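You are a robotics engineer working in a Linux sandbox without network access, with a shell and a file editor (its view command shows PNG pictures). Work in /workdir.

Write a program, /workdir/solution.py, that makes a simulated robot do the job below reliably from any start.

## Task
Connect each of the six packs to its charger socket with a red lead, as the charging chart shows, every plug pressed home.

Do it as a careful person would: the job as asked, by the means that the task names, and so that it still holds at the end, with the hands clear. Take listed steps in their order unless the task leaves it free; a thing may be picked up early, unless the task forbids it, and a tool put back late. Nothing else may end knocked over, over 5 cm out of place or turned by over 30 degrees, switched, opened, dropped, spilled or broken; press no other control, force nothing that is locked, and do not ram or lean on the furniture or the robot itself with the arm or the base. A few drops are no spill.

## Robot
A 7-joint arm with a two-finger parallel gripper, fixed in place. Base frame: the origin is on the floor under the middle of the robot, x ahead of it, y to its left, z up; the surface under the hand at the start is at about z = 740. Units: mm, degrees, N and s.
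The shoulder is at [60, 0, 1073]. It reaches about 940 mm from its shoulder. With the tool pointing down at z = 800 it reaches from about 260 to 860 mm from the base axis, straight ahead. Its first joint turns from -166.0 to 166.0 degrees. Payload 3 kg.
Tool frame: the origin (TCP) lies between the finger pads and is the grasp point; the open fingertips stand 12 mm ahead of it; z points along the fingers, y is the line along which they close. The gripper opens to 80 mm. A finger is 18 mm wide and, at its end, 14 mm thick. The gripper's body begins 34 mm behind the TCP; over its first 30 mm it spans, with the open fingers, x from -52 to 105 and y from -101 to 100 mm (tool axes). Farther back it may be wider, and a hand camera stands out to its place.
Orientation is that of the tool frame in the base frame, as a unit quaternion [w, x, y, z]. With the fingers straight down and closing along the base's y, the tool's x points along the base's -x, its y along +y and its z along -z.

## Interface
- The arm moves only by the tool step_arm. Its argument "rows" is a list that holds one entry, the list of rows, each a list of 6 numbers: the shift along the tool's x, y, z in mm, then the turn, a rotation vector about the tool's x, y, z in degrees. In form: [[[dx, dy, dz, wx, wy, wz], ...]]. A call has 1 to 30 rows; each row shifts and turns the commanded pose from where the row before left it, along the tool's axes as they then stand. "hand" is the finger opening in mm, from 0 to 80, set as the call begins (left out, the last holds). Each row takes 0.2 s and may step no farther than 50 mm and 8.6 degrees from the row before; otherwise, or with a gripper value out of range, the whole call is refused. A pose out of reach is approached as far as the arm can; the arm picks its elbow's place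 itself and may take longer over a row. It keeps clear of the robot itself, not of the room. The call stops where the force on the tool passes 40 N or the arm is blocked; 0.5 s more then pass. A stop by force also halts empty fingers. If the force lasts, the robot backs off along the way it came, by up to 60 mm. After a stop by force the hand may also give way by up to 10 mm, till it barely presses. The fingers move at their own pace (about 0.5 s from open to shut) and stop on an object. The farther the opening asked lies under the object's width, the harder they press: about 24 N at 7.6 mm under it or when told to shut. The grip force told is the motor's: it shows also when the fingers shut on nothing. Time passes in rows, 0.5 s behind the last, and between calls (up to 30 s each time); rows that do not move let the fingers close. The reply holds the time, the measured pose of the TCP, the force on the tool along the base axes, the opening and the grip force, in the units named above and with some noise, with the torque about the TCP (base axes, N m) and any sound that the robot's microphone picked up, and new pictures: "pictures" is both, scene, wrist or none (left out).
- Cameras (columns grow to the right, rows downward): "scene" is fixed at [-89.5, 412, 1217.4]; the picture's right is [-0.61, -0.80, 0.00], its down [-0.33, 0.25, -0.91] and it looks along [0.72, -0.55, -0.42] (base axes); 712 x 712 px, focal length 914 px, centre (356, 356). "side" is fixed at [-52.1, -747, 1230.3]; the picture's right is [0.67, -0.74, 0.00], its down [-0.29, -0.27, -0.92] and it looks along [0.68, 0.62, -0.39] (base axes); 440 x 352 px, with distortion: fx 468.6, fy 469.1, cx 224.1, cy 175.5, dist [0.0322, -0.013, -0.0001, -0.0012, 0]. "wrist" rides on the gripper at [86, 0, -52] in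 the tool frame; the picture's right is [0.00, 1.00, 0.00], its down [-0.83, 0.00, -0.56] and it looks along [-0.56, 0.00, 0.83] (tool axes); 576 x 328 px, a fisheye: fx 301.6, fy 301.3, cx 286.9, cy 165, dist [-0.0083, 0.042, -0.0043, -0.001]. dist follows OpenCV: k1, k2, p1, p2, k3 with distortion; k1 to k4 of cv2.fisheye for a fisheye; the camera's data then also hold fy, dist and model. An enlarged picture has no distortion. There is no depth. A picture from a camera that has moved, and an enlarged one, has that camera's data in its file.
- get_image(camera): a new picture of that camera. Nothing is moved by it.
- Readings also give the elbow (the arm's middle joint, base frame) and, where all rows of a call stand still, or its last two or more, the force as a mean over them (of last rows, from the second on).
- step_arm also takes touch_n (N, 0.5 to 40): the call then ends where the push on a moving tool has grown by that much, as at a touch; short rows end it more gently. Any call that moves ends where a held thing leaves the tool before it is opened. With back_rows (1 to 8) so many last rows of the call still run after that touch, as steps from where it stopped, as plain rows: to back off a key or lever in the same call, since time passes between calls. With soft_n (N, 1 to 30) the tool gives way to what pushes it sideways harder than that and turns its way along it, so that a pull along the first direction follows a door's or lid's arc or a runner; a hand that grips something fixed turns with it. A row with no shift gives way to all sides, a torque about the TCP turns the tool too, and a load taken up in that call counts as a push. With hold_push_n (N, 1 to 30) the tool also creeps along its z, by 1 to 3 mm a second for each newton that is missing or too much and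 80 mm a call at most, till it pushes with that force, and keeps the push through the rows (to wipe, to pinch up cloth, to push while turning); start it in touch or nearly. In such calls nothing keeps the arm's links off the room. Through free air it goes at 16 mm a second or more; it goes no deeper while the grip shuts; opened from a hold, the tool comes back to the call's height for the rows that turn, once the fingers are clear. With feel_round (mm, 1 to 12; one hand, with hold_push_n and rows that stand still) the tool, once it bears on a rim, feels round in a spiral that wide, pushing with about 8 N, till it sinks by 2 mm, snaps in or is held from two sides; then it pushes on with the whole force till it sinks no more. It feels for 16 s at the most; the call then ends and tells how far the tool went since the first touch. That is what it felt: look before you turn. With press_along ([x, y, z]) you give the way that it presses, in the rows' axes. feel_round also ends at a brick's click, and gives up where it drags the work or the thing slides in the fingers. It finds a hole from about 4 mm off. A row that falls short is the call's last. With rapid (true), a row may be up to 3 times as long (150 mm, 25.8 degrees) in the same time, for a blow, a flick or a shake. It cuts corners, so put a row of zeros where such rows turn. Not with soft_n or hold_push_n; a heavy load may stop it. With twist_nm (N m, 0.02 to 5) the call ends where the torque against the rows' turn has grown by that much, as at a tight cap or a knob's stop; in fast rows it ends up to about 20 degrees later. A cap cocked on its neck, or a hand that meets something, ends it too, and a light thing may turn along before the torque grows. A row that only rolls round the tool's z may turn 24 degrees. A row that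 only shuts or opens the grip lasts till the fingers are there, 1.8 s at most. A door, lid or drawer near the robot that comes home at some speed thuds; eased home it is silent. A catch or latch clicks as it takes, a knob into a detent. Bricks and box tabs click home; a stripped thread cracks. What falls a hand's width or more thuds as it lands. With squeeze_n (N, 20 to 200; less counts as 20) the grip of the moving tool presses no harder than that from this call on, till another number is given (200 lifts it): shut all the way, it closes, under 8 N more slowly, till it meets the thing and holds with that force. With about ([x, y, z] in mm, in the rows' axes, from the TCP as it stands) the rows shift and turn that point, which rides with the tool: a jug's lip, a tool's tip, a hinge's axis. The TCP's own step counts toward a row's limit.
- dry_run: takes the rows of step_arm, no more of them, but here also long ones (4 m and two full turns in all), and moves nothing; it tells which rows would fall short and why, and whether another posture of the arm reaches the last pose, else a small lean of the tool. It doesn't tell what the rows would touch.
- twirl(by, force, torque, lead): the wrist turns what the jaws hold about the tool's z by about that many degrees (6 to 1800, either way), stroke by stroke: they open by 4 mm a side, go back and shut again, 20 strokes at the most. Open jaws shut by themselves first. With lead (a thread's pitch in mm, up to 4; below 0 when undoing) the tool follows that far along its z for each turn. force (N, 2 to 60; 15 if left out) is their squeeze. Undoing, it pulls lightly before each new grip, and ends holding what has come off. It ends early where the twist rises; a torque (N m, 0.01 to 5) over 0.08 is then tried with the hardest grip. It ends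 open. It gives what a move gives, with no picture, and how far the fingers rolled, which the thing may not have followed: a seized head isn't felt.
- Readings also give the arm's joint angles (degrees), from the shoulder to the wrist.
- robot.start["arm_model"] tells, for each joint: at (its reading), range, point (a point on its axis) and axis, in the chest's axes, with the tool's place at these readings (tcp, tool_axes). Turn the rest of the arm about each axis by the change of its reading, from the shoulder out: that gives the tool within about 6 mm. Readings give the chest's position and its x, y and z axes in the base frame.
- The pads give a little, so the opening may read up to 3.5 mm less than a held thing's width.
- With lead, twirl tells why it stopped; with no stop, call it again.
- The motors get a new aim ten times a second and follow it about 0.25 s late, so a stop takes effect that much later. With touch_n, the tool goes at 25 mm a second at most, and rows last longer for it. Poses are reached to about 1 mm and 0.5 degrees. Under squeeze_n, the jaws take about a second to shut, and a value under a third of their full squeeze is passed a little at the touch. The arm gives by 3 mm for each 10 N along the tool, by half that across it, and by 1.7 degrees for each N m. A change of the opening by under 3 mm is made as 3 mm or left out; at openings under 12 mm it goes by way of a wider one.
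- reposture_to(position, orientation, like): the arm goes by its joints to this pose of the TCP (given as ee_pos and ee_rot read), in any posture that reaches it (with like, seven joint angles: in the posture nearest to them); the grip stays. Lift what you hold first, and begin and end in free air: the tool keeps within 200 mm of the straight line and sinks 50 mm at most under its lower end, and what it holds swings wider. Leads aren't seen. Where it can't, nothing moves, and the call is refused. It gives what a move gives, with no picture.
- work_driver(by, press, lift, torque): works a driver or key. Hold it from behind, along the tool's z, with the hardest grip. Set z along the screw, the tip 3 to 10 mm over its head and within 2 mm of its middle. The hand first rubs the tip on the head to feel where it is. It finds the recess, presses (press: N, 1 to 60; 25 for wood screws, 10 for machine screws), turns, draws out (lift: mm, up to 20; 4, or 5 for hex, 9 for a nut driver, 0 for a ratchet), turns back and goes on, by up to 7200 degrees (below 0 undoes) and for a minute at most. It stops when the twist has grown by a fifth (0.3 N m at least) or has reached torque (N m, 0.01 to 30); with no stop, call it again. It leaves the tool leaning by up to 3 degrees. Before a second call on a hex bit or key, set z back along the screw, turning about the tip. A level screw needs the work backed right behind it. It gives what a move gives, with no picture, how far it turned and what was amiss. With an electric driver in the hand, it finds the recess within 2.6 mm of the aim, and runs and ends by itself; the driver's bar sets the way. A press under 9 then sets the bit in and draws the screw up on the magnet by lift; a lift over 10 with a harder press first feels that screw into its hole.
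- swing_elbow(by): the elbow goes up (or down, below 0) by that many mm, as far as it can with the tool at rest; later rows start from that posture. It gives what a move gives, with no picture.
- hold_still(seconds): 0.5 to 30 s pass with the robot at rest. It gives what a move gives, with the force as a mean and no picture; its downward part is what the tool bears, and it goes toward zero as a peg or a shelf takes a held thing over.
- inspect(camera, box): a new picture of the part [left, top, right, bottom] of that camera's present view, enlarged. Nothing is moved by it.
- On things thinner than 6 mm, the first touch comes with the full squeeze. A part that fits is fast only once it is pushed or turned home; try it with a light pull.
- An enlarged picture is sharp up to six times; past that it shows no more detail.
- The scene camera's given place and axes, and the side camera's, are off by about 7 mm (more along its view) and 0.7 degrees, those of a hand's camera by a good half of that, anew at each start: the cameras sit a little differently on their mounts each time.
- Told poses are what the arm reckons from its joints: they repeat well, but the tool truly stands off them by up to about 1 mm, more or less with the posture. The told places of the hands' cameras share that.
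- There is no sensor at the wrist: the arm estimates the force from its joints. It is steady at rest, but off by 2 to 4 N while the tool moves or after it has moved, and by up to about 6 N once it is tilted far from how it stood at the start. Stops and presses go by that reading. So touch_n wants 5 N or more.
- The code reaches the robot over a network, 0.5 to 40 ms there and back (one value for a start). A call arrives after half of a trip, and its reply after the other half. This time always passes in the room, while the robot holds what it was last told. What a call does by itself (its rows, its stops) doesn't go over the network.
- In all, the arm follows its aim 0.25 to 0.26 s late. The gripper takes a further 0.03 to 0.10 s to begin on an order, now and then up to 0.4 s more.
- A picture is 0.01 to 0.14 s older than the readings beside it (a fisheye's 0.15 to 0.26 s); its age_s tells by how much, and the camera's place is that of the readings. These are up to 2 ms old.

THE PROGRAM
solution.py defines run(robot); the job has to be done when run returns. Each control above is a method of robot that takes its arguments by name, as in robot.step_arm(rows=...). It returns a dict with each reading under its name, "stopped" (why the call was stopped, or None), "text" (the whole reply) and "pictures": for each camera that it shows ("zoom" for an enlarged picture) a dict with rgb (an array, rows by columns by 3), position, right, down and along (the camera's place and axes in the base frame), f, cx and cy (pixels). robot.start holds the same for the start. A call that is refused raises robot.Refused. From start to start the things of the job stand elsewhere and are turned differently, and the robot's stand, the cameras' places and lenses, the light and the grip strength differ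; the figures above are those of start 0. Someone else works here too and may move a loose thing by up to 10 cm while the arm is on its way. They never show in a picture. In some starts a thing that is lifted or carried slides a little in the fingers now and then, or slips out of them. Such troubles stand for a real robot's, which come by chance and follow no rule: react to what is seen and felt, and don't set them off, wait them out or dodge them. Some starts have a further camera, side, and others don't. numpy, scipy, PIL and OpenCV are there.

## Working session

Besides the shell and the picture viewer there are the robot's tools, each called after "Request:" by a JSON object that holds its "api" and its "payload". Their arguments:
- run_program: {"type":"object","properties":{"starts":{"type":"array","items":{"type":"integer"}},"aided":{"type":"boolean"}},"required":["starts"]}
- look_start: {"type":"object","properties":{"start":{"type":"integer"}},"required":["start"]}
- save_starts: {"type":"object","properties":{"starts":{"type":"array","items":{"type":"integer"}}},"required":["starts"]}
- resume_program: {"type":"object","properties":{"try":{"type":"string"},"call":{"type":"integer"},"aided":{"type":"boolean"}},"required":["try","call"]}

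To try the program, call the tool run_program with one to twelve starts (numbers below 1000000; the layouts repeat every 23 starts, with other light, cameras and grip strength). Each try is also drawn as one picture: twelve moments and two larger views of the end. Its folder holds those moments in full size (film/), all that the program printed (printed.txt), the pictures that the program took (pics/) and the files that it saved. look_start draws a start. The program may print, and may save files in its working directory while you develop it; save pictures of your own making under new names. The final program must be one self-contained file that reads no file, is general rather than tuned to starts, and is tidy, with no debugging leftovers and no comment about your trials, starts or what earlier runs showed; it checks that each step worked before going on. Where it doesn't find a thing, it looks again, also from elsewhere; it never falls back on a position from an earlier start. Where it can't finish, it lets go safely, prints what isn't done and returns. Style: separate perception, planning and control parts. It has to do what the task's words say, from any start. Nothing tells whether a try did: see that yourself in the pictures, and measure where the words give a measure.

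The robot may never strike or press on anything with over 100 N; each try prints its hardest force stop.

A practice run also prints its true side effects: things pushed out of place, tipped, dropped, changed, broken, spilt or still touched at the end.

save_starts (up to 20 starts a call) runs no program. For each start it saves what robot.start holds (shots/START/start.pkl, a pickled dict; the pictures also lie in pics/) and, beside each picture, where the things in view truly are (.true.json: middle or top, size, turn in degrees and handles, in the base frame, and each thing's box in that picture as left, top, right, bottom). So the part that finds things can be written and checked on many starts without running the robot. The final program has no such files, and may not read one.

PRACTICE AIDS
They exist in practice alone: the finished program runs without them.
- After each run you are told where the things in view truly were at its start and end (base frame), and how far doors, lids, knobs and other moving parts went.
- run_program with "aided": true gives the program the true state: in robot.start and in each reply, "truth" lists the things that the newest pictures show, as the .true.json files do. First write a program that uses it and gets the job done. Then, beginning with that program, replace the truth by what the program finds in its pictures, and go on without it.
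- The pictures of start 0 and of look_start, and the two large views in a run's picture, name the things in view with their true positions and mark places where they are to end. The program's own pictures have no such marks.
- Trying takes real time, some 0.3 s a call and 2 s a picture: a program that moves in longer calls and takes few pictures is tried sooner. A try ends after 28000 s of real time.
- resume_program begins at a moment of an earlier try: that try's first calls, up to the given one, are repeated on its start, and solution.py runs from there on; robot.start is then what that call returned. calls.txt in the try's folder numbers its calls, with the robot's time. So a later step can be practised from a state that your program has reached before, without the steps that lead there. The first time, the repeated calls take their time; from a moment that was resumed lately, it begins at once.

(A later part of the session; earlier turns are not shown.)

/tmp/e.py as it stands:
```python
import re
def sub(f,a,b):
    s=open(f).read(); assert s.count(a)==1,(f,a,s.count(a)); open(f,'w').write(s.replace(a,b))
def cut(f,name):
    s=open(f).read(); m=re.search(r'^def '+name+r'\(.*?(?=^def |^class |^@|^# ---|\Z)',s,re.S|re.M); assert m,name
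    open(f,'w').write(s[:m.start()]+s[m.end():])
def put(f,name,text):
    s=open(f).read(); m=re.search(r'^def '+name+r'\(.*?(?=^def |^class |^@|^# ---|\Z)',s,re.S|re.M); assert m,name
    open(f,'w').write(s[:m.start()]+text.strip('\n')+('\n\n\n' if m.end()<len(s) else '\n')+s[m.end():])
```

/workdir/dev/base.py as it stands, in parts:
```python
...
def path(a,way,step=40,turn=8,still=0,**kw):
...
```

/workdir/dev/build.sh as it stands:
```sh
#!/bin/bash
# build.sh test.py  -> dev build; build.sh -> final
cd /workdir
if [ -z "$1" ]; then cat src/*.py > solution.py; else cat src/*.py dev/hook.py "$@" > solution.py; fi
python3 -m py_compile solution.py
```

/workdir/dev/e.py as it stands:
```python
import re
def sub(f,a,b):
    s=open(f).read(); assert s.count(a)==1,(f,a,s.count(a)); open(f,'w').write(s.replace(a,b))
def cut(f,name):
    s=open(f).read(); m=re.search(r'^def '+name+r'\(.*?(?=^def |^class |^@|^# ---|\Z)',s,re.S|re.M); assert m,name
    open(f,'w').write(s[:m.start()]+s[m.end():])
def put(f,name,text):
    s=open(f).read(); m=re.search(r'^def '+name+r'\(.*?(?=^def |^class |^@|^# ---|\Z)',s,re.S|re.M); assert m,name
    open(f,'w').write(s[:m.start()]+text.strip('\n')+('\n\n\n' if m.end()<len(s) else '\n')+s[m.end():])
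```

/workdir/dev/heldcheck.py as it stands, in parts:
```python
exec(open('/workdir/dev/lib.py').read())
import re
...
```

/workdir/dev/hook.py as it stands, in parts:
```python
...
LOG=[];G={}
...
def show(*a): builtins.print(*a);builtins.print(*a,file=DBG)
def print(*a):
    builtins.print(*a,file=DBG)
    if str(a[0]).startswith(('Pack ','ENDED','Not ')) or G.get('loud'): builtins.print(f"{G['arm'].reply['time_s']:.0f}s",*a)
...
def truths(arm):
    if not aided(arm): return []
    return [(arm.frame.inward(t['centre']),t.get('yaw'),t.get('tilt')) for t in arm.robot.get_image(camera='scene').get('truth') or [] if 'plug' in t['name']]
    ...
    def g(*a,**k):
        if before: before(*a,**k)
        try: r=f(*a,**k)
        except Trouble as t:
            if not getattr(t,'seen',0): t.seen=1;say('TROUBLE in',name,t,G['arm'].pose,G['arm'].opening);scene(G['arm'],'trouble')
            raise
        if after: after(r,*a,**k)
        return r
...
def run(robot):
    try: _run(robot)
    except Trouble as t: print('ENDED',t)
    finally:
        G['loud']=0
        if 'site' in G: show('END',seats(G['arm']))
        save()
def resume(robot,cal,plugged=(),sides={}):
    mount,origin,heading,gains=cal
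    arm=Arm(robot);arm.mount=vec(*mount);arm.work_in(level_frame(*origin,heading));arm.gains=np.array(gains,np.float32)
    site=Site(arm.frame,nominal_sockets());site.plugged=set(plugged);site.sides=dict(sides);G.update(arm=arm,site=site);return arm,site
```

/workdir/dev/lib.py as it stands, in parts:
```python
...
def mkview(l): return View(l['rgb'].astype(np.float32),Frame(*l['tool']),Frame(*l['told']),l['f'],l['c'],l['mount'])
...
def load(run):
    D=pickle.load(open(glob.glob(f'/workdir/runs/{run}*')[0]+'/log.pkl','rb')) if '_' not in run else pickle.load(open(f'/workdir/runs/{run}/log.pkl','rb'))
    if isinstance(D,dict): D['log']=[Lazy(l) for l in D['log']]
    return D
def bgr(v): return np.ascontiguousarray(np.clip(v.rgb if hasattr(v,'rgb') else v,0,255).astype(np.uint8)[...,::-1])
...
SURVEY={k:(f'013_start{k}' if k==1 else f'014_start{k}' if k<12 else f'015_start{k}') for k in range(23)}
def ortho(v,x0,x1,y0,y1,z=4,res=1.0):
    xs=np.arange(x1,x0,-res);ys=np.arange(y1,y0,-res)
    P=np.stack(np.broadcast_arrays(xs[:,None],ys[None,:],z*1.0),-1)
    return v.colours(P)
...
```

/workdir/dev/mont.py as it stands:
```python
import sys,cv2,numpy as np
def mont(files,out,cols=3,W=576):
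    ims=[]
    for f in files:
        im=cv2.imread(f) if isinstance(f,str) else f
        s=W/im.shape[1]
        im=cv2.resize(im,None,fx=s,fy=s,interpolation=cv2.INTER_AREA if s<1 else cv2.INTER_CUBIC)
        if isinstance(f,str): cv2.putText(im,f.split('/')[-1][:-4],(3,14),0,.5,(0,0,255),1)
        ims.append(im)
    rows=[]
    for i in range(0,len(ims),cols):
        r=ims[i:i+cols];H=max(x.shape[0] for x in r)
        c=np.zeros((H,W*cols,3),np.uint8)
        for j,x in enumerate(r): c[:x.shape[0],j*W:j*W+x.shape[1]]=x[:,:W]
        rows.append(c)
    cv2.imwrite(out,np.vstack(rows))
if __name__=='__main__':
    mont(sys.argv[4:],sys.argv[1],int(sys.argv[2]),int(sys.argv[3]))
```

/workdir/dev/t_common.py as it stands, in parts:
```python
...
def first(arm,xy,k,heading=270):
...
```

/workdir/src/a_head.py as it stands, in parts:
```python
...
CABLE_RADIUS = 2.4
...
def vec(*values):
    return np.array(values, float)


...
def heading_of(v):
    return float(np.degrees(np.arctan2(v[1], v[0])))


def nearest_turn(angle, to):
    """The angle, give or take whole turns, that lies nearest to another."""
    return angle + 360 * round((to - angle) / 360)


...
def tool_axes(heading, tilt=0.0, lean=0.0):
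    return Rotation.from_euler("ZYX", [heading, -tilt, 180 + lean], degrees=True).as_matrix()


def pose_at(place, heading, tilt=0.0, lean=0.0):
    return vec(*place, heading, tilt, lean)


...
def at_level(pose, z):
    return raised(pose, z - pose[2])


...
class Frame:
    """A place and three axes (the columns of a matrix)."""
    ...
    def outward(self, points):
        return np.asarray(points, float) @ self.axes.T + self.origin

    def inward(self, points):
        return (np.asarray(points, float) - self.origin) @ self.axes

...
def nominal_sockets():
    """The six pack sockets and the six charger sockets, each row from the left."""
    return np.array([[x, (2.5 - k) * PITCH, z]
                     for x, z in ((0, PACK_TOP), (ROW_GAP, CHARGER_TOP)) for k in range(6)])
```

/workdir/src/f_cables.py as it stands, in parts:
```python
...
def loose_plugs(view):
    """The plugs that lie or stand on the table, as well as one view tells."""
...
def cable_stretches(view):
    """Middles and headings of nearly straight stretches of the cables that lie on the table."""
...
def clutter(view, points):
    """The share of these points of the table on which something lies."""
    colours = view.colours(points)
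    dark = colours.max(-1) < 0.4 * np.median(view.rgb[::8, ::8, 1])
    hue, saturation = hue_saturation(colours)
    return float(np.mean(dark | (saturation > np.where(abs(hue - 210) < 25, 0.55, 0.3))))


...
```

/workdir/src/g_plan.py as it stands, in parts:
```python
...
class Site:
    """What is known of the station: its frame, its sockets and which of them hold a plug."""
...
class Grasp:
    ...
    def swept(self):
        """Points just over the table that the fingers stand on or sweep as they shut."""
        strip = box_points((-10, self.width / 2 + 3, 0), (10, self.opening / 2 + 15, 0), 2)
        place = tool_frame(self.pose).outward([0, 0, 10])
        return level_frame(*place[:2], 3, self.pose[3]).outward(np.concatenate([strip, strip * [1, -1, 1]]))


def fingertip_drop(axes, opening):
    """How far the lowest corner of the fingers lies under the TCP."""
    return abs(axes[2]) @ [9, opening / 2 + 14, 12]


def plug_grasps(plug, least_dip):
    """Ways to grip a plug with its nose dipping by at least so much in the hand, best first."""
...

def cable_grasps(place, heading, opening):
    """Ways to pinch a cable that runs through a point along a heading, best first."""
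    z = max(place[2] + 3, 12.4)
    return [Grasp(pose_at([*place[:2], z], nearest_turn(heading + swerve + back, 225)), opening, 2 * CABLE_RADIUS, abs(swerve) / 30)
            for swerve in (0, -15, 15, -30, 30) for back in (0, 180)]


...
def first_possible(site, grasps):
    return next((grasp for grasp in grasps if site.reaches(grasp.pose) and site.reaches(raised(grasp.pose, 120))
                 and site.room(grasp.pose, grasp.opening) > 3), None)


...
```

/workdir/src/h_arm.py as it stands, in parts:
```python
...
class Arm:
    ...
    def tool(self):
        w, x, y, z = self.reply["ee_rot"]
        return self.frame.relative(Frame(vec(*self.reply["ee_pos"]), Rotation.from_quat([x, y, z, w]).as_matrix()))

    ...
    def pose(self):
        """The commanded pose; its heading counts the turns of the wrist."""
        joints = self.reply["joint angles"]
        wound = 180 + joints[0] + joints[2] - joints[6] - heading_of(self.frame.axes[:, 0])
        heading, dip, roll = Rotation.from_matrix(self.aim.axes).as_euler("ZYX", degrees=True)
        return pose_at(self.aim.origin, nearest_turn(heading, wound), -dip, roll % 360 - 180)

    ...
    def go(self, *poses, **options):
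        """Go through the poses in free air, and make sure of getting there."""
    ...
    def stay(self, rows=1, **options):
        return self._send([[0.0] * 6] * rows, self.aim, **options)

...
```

View /workdir/v/a.png

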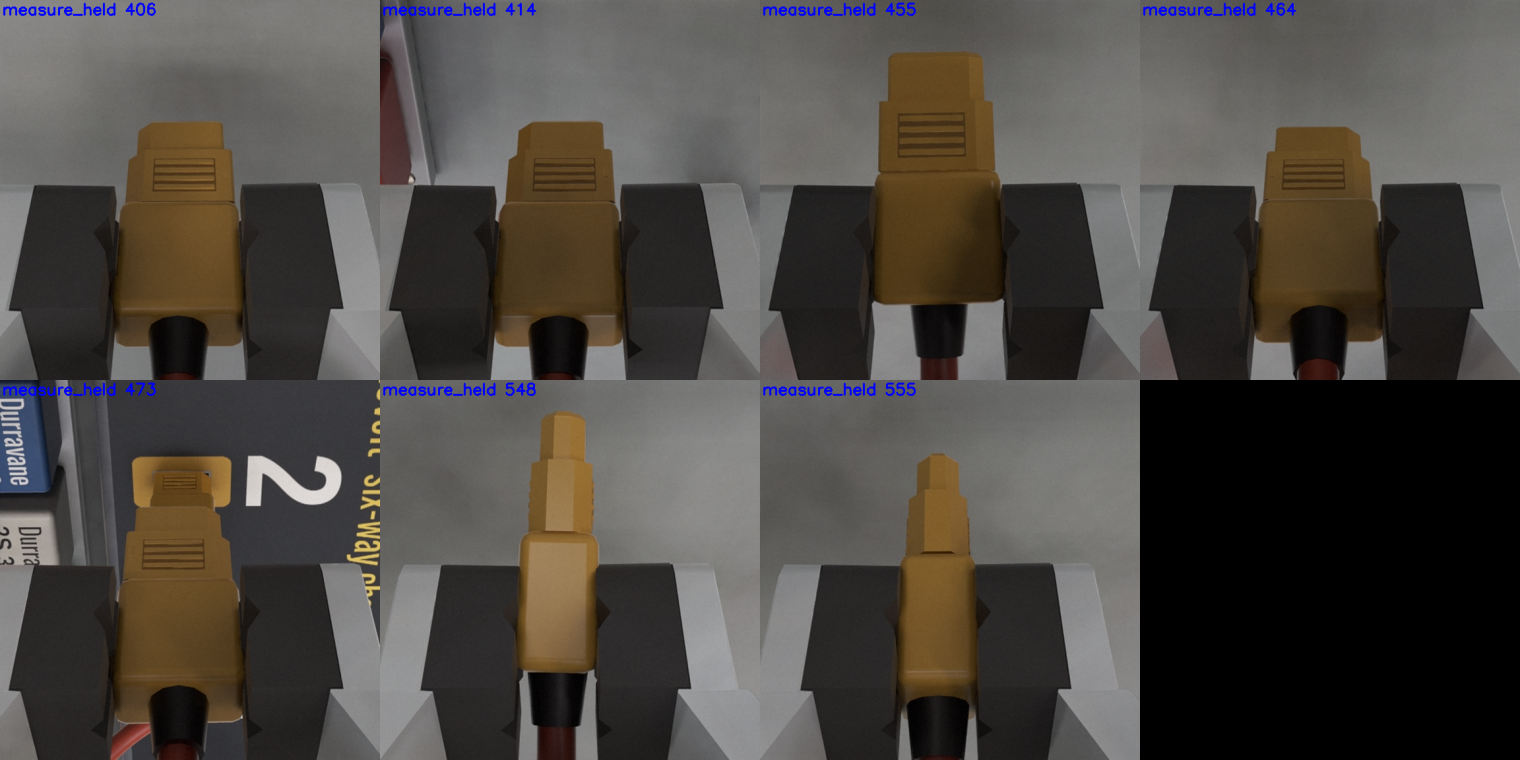

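```bash
cd /workdir; cat > dev/show2.py <<'EOF'
"""show2.py cols W run:tags:idx,idx ... : montage over several runs"""
exec(open('/workdir/dev/lib.py').read())
import os
if os.path.exists('/workdir/v/a.png'): os.remove('/workdir/v/a.png')
ims=[]
for spec in sys.argv[3:]:
    run,tags,*idx=spec.split(':')
    L=[l for l in load(run)['log'] if l['tag'] in tags.split(',') or tags=='all']
    if idx and idx[0].startswith('t'): L=[min(L,key=lambda l:abs(l['t']-float(t))) for t in idx[0][1:].split(',')]
    elif idx: L=[L[int(k)] for k in idx[0].split(',')]
    for l in L:
        im=bgr(l['rgb']);cv2.putText(im,f"{run.split('start')[-1]} {l['tag']} {l['t']:.0f}",(3,28),0,1,(255,0,0),2);ims.append(im)
mont(ims,'/workdir/v/a.png',int(sys.argv[1]),int(sys.argv[2]))
EOF
python3 dev/show2.py 4 400 039_start20:pack,charger:-4,-3,-2,-1 039_start20:take_loose_lead:-2,-1 039_start4:pack:-1 039_start4:find_free_end:-1 039_start13:pack,trouble:-3,-2,-1 039_start13:find_free_end:-1
```

```text
(no output)
```

View /workdir/v/a.png

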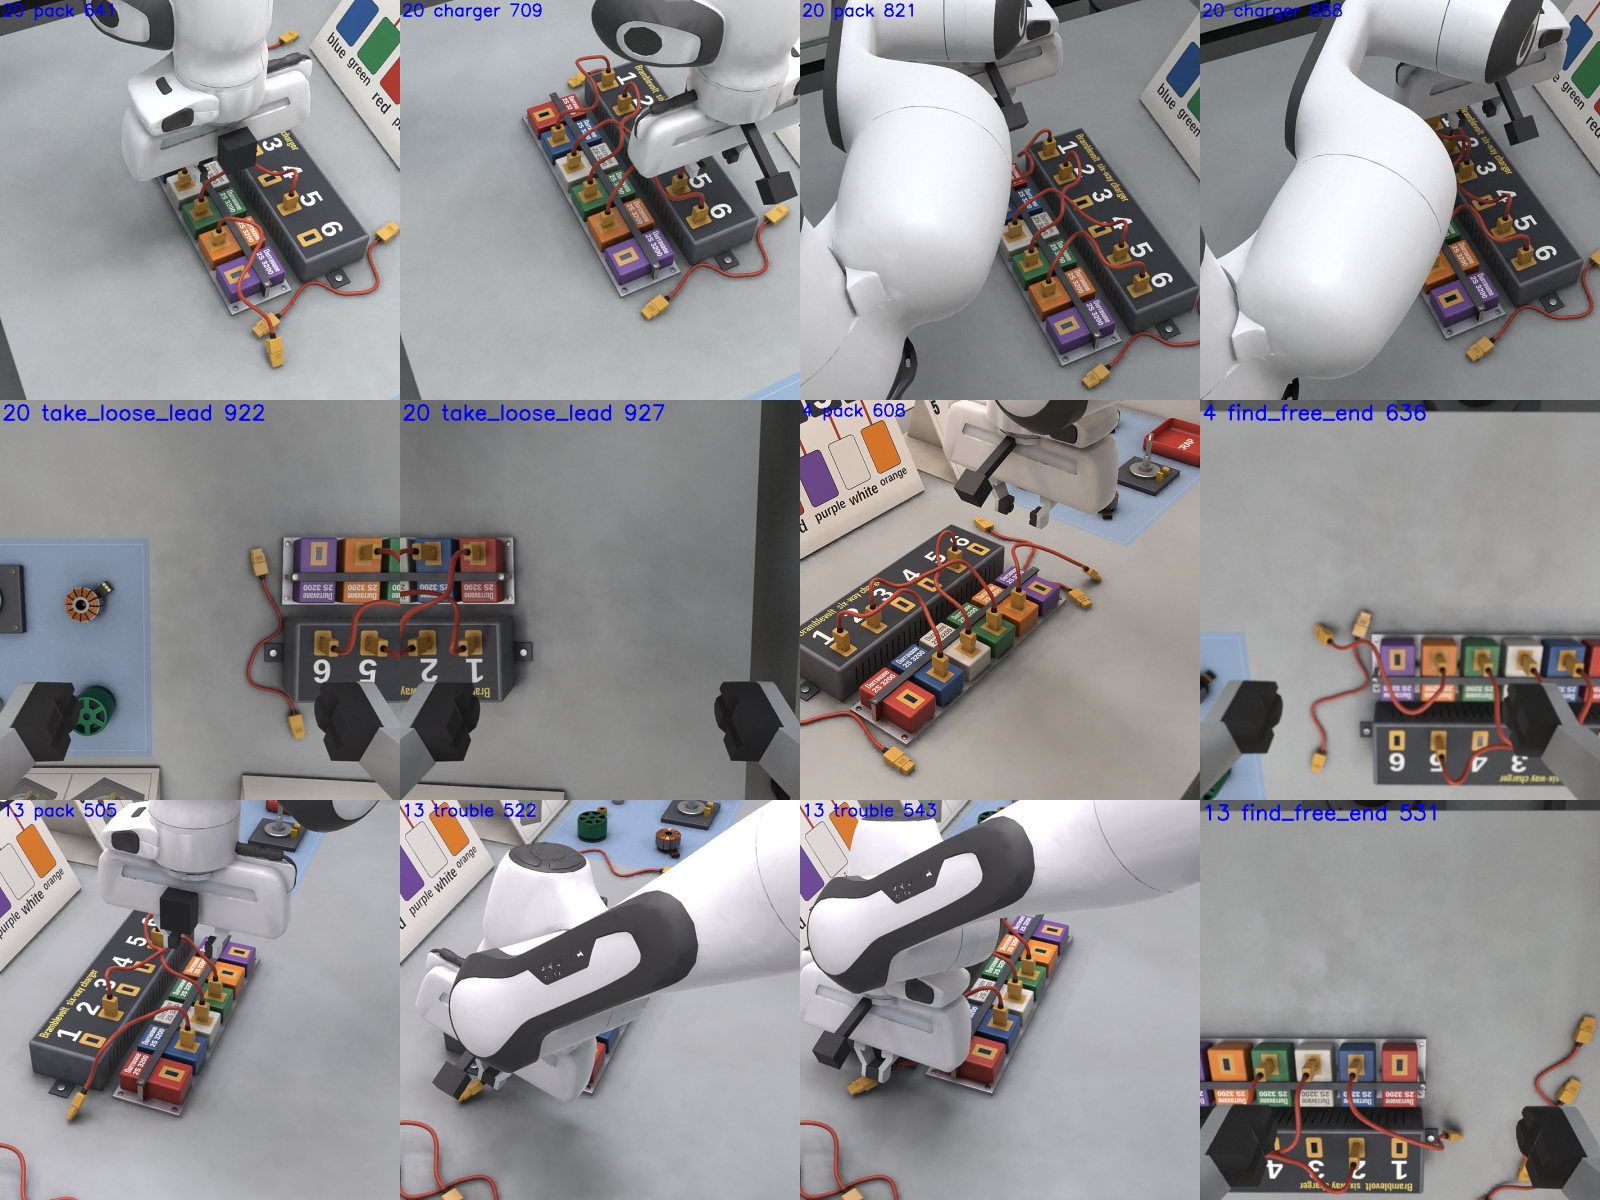

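```bash
cd /workdir; awk '$0 ~ /24[0-9]\.|25[0-9]\./' runs/039_start0/calls.txt | cut -c1-150 | head -14; head -1 runs/039_start0/dbg.txt
```

```text
141 241.1 s step_arm
142 242.4 s step_arm
143 243.3 s step_arm
144 243.3 s inspect
145 250.2 s step_arm
146 251.7 s step_arm
147 254.8 s step_arm
148 255.8 s step_arm
149 255.8 s inspect
150 257.6 s step_arm
151 259.1 s step_arm
CAL= ([-3.753, 1.755, 5.62, -0.142, -0.023, 0.223], [519.01, -142.58, 740.1], -0.027, [0.9801, 0.9974, 1.0238]) [97.3 -0.  51. ]
```

```bash
cd /workdir; cat > dev/t_a.py <<'EOF'
def shot(arm):
    c=G.setdefault('cam',None) or arm.robot.get_image(camera='scene')['pictures']['scene'];G['cam']=c
    P=arm.frame.outward(vec(*arm.tool.origin[:2],150))-c['position']
    u=np.array([P@c['right'],P@c['down']])/(P@c['along'])*c['f']+[c['cx'],c['cy']]
    u=np.clip(u,230,480).astype(int).tolist()
    pic=arm.robot.inspect(camera='scene',box=[u[0]-230,u[1]-230,u[0]+230,u[1]+230])['pictures']['zoom']
    LOG.append(dict(tag='shot',t=arm.reply['time_s'],jpg=cv2.imencode('.png',pic['rgb'])[1]))
    T=[(arm.tool.inward(arm.frame.outward(p*0)*0+p),y,t) for p,y,t in truths(arm) if np.linalg.norm((p-arm.tool.origin)[:2])<130 and p[2]>9 and p[0]<-30]
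    show(arm.pose[2:4],[(p,y,t) for p,y,t in T if np.linalg.norm(p)>40])
def _run(robot):
    arm,site=resume(robot,([-3.753, 1.755, 5.62, -0.142, -0.023, 0.223], [519.01, -142.58, 740.1], -0.027, [0.9801, 0.9974, 1.0238]),[2,10],{2:1})
    arm.go(at_level(arm.pose,120),pose_at((-155,-5,250),270),step=25,settle=2);shot(arm)
    arm.stay(20);shot(arm)
    arm.go(pose_at((-155,-5,250),90),settle=2);shot(arm)
    arm.stay(20);shot(arm)
    arm.stay(30);shot(arm)
    arm.go(pose_at((-155,-5,310),90),settle=2);shot(arm)
    arm.stay(30);shot(arm)
    arm.go(pose_at((-155,-5,310),270),settle=2);shot(arm)
    arm.stay(20);shot(arm)
    arm.stay(30);shot(arm)
EOF
dev/build.sh dev/t_a.py
```

```text
(no output)
```

Request:
{"api": "resume_program", "payload": {"try": "039_start0", "call": 144, "aided": true}}

```text
start 0: the program ran to its end; ended at 293 s after 32 calls; force stops 0; side effects: ch lead4 b is still touched; picture: runs/040_start0/film.png
truly, at the start (base frame, mm): charging lead middle [659.0, 33.0, 754.0]; yellow plug middle [756.0, 3.0, 745.0], turned -104.0 degrees; yellow plug middle [556.0, 52.0, 745.0], turned -104.0 degrees; charging lead middle [640.0, 85.0, 743.0]; yellow plug middle [741.0, 65.0, 745.0], turned -101.0 degrees; yellow plug middle [539.0, 105.0, 745.0], turned -101.0 degrees; charging lead middle [550.0, 155.0, 743.0]; yellow plug middle [652.0, 168.0, 745.0], turned -83.0 degrees; yellow plug middle [447.0, 143.0, 745.0], turned -83.0 degrees; charging lead middle [697.0, -328.0, 744.0]; yellow plug middle [799.0, -318.0, 745.0], turned -85.0 degrees; yellow plug middle [594.0, -335.0, 745.0], turned -85.0 degrees; charging lead middle [562.0, -371.0, 743.0]; yellow plug middle [660.0, -405.0, 745.0], turned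 -109.0 degrees; yellow plug middle [465.0, -336.0, 745.0], turned -109.0 degrees; charging lead middle [629.0, -461.0, 743.0]
truly, at the end (base frame, mm): charging lead middle [659.0, 33.0, 754.0]; yellow plug middle [756.0, 3.0, 745.0], turned -104.0 degrees; yellow plug middle [556.0, 52.0, 745.0], turned -104.0 degrees; charging lead middle [640.0, 85.0, 743.0]; yellow plug middle [741.0, 65.0, 745.0], turned -101.0 degrees; yellow plug middle [539.0, 105.0, 745.0], turned -101.0 degrees; charging lead middle [581.0, -158.0, 834.0]; yellow plug middle [616.0, -218.0, 802.0], turned 179.0 degrees; yellow plug middle [519.0, -118.0, 784.0], turned 1.0 degrees; charging lead middle [697.0, -328.0, 744.0]; yellow plug middle [799.0, -318.0, 745.0], turned -85.0 degrees; yellow plug middle [594.0, -335.0, 745.0], turned -85.0 degrees; charging lead middle [350.0, -85.0, 1035.0]; yellow plug middle [340.0, -40.0, 944.0], turned 20.0 degrees; yellow plug middle [364.0, -140.0, 1037.0], turned 0.0 degrees; charging lead middle [629.0, -461.0, 743.0]
[250. 270.] [(array([-107.1,  -31.8,   76.9]), -50.0, 16)]
[250. 270.] [(array([-109.2,  -35.7,   75.9]), -51.0, 18)]
[250.  90.] [(array([-90.6,  71.7, 101.9]), -128.0, 15)]
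[250.  90.] [(array([-108.4,   36.7,  102.9]), -152.0, 15)]
[250.  90.] [(array([-108.4,   36.7,  102.9]), -152.0, 15)]
[310.  90.] [(array([-115.6,   33.8,   98.6]), -155.0, 19)]
[310.  90.] [(array([-110.6,   32.9,  101.5]), -155.0, 16)]
[310. 270.] [(array([-104.7,   -7.8,  105.6]), 1.0, 17)]
[310. 270.] [(array([-107.6,   24.2,  105.6]), 20.0, 15)]
[310. 270.] [(array([-107.6,   24.2,  105.6]), 20.0, 15)]
END  p3:0.2/0 c5:0.2/0
```

```bash
cd /workdir; python3 dev/show2.py 5 320 040_start0:shot
```

```text
(no output)
```

View /workdir/v/a.png

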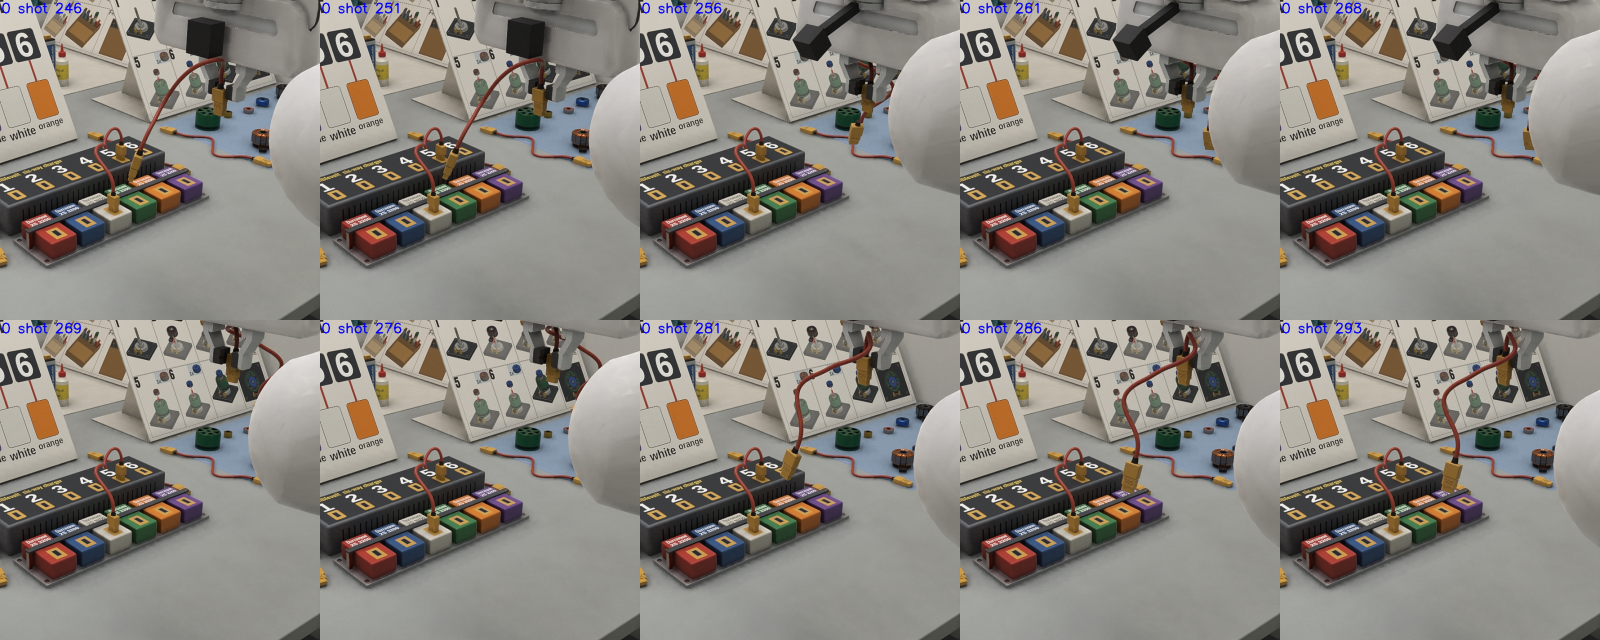

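```bash
cd /workdir; cat > /tmp/t.py <<'EOF'
exec(open('/workdir/dev/lib.py').read())
S=pickle.load(open('/workdir/shots/0/start.pkl','rb'))
print([j['range'] for j in S['arm_model']['joints']] if 'joints' in S['arm_model'] else S['arm_model'])
ims=[]
for k in range(23):
    L=load(SURVEY[k])['log'];o,A=L[-1]['frame'];F=Frame(o,A);h=heading_of(A[:,0])
    b=lambda x,y:heading_of(F.outward([x,y,0]))-h
    print(k,o.round(),f"h{h:.0f} r{np.hypot(*o[:2]):.0f} b0 {b(0,0):.0f} c1 {b(97,125):.0f} lay+ {b(-142,82):.0f} lay- {b(-135,-110):.0f} p6 {b(0,-125):.0f}  r_lay {np.hypot(*F.outward([-142,82,0])[:2]):.0f} {np.hypot(*F.outward([-142,-110,0])[:2]):.0f}")
    V=[mkview(l) for l in L if l['tag']=='side']
    a=ortho(V[0],-110,320,130,400);c=ortho(V[1],-110,320,-400,-130)
    im=bgr(np.concatenate([a,c],1));cv2.putText(im,str(k),(240,30),0,1,(255,0,0),2);ims.append(im)
mont(ims,'/workdir/v/a.png',6,320)
EOF
python3 /tmp/t.py
```

```text
{'at': [8.65, -31.36, 1.61, 159.15, 1.09, 52.25, 9.36], 'range': [[-164.0, 164.0], [-99.0, 99.0], [-164.0, 164.0], [6.0, 174.0], [-164.0, 164.0], [-33.0, 179.0], [-209.0, 119.0]], 'point': [[60.0, 0.0, 0.0], [60.0, 0.0, 0.0], [-102.6, -24.7, 269.8], [-33.3, -11.8, 312.7], [315.7, 47.3, 142.6], [315.7, 47.3, 142.6], [402.4, 61.7, 35.5]], 'axis': [[0.0, 0.0, 1.0], [-0.1504, 0.9886, 0.0], [-0.5146, -0.0783, 0.8539], [-0.1741, 0.9846, -0.0147], [0.7797, 0.1287, -0.6128], [-0.1626, 0.9867, 0.0004], [-0.0008, 0.0003, -1.0]], 'slides': [False, False, False, False, False, False, False], 'tcp': [402.3, 61.7, -64.5], 'tool_axes': [[-1.0, 0.0001, 0.0008], [0.0001, 1.0, 0.0003], [-0.0008, 0.0003, -1.0]]}
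0 [ 519. -143.  740.] h0 r538 b0 -15 c1 -2 lay+ -9 lay- -33 p6 -27  r_lay 382 454
1 [ 519. -144.  741.] h0 r539 b0 -16 c1 -2 lay+ -9 lay- -34 p6 -27  r_lay 382 455
2 [569. -94. 739.] h-0 r577 b0 -9 c1 3 lay+ -2 lay- -25 p6 -21  r_lay 428 473
3 [569. -42. 741.] h0 r571 b0 -4 c1 7 lay+ 5 lay- -19 p6 -16  r_lay 429 453
4 [569. -93. 740.] h0 r576 b0 -9 c1 3 lay+ -2 lay- -25 p6 -21  r_lay 427 473
5 [519. -43. 739.] h0 r521 b0 -5 c1 8 lay+ 6 lay- -22 p6 -18  r_lay 379 407
6 [519.   7. 740.] h-0 r519 b0 1 c1 12 lay+ 13 lay- -15 p6 -13  r_lay 388 391
7 [570.   7. 740.] h0 r570 b0 1 c1 11 lay+ 12 lay- -13 p6 -12  r_lay 437 440
8 [519. -93. 740.] h0 r527 b0 -10 c1 3 lay+ -2 lay- -28 p6 -23  r_lay 377 428
9 [619. -94. 740.] h-0 r626 b0 -8 c1 3 lay+ -1 lay- -23 p6 -19  r_lay 477 518
10 [503. 302. 739.] h45 r587 b0 -14 c1 -2 lay+ -8 lay- -30 p6 -25  r_lay 432 496
11 [570.   8. 741.] h-0 r570 b0 1 c1 11 lay+ 12 lay- -13 p6 -12  r_lay 437 440
12 [ 569. -193.  739.] h0 r600 b0 -19 c1 -6 lay+ -15 lay- -35 p6 -29  r_lay 441 523
13 [433. 372. 741.] h45 r571 b0 -4 c1 7 lay+ 5 lay- -19 p6 -16  r_lay 429 454
14 [ 568. -194.  740.] h-0 r601 b0 -19 c1 -6 lay+ -14 lay- -35 p6 -29  r_lay 441 523
15 [520. -42. 740.] h0 r522 b0 -5 c1 8 lay+ 6 lay- -22 p6 -18  r_lay 380 408
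16 [362. 442. 741.] h45 r572 b0 6 c1 15 lay+ 18 lay- -7 p6 -7  r_lay 449 430
17 [519. -93. 740.] h0 r527 b0 -10 c1 3 lay+ -2 lay- -28 p6 -23  r_lay 377 428
18 [519.   6. 740.] h-0 r519 b0 1 c1 12 lay+ 13 lay- -15 p6 -13  r_lay 388 391
19 [ 519. -143.  740.] h-0 r538 b0 -15 c1 -2 lay+ -9 lay- -33 p6 -27  r_lay 382 454
20 [519.   7. 740.] h-0 r519 b0 1 c1 12 lay+ 13 lay- -15 p6 -13  r_lay 388 391
21 [519. -93. 740.] h0 r528 b0 -10 c1 3 lay+ -2 lay- -28 p6 -23  r_lay 377 429
22 [ 569. -193.  740.] h0 r601 b0 -19 c1 -6 lay+ -15 lay- -35 p6 -29  r_lay 441 524
```

View /workdir/v/a.png

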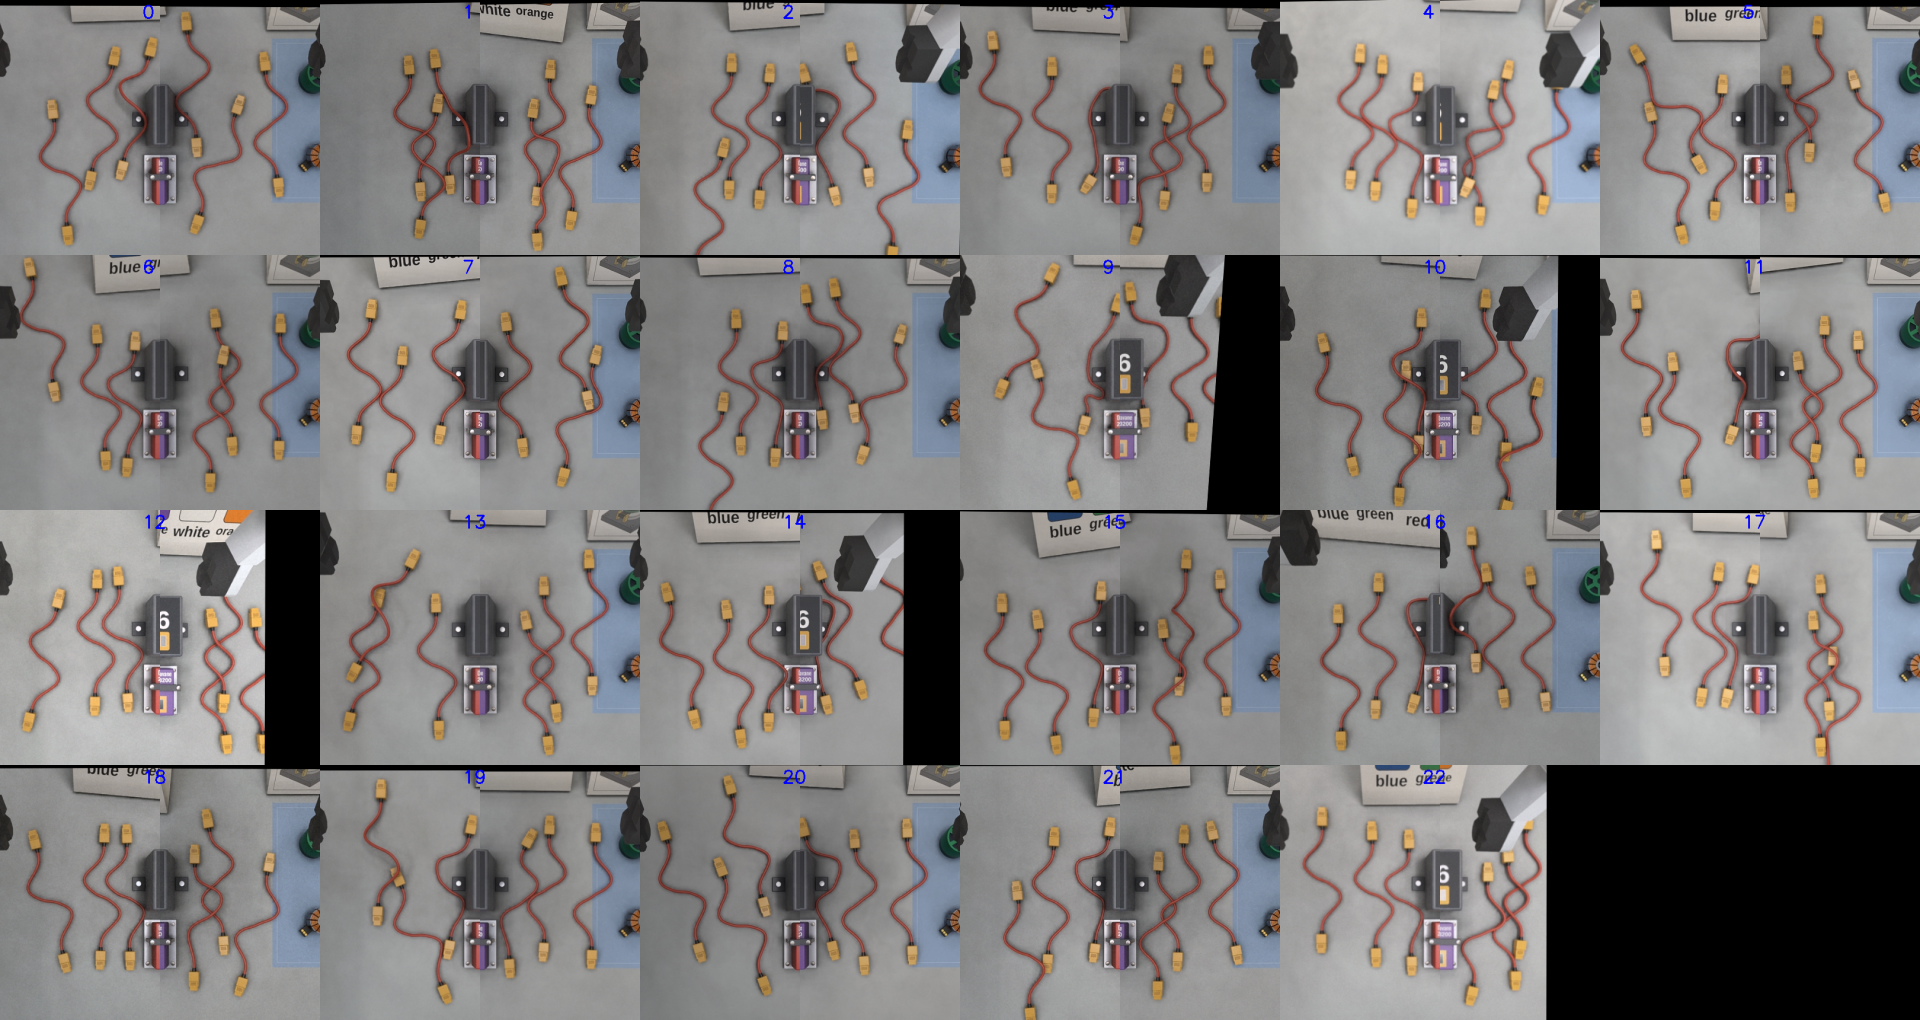

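```bash
cd /workdir; python3 - <<'EOF'
exec(open('/workdir/dev/e.py').read())
put('src/g_plan.py','cable_grasps','''
def cable_grasps(place, heading):
    """Ways to pinch a cable that runs through a point along a heading, best first."""
    grasps = []
    for swerve, back, tilt in itertools.product((0, -15, 15, -30, 30), (0, 180), (0, 20)):
        way = nearest_turn(heading + swerve + back, 225)
        z = fingertip_drop(tool_axes(way, tilt), 0) + 0.4
        grasps.append(Grasp(pose_at([*place[:2], z], way, tilt), 18, 2 * CABLE_RADIUS, abs(swerve) / 30 + tilt / 30))
    return sorted(grasps, key=lambda grasp: grasp.cost)
''')
EOF
cat > dev/holds.py <<'EOF'
exec(open('/workdir/dev/lib.py').read())
import time
ims=[]
for k in map(int,sys.argv[1:]):
    L=load(SURVEY[k])['log'];site=Site(Frame(*L[-1]['frame']),nominal_sockets())
    full=Site(site.frame,site.sockets);full.plugged=set(range(12))-{0,5}
    V=[mkview(l) for l in L if l['tag']=='side'];parts=[]
    for v,(y0,y1) in zip(V,((130,330),(-330,-130))):
        im=bgr(ortho(v,-110,320,y0,y1));t0=time.time()
        C=[(plug_grasps(p,12),6) for p in loose_plugs(v)]+[(cable_grasps(*s),3) for s in cable_stretches(v)]
        for gs,r in C:
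            if not gs: continue
            a,b=first_possible(site,gs),first_possible(full,gs);g=b or a or gs[0]
            col=(0,255,0) if b else (255,0,0) if a else (0,0,0)
            cl=clutter(v,g.swept())<0.025
            cv2.circle(im,(int(y1-g.pose[1]),int(320-g.pose[0])),r+1,col,-1 if cl else 1)
        parts.append(im)
    im=np.concatenate(parts,1);cv2.putText(im,str(k),(180,30),0,1,(255,0,0),2);ims.append(im)
print(time.time()-t0)
mont(ims,'/workdir/v/a.png',6,320)
EOF
python3 dev/holds.py 0 1 2 3 4 5 8 9 10 11 12 14 16 18 19 20 21 22
```

```text
3.1094470024108887
```

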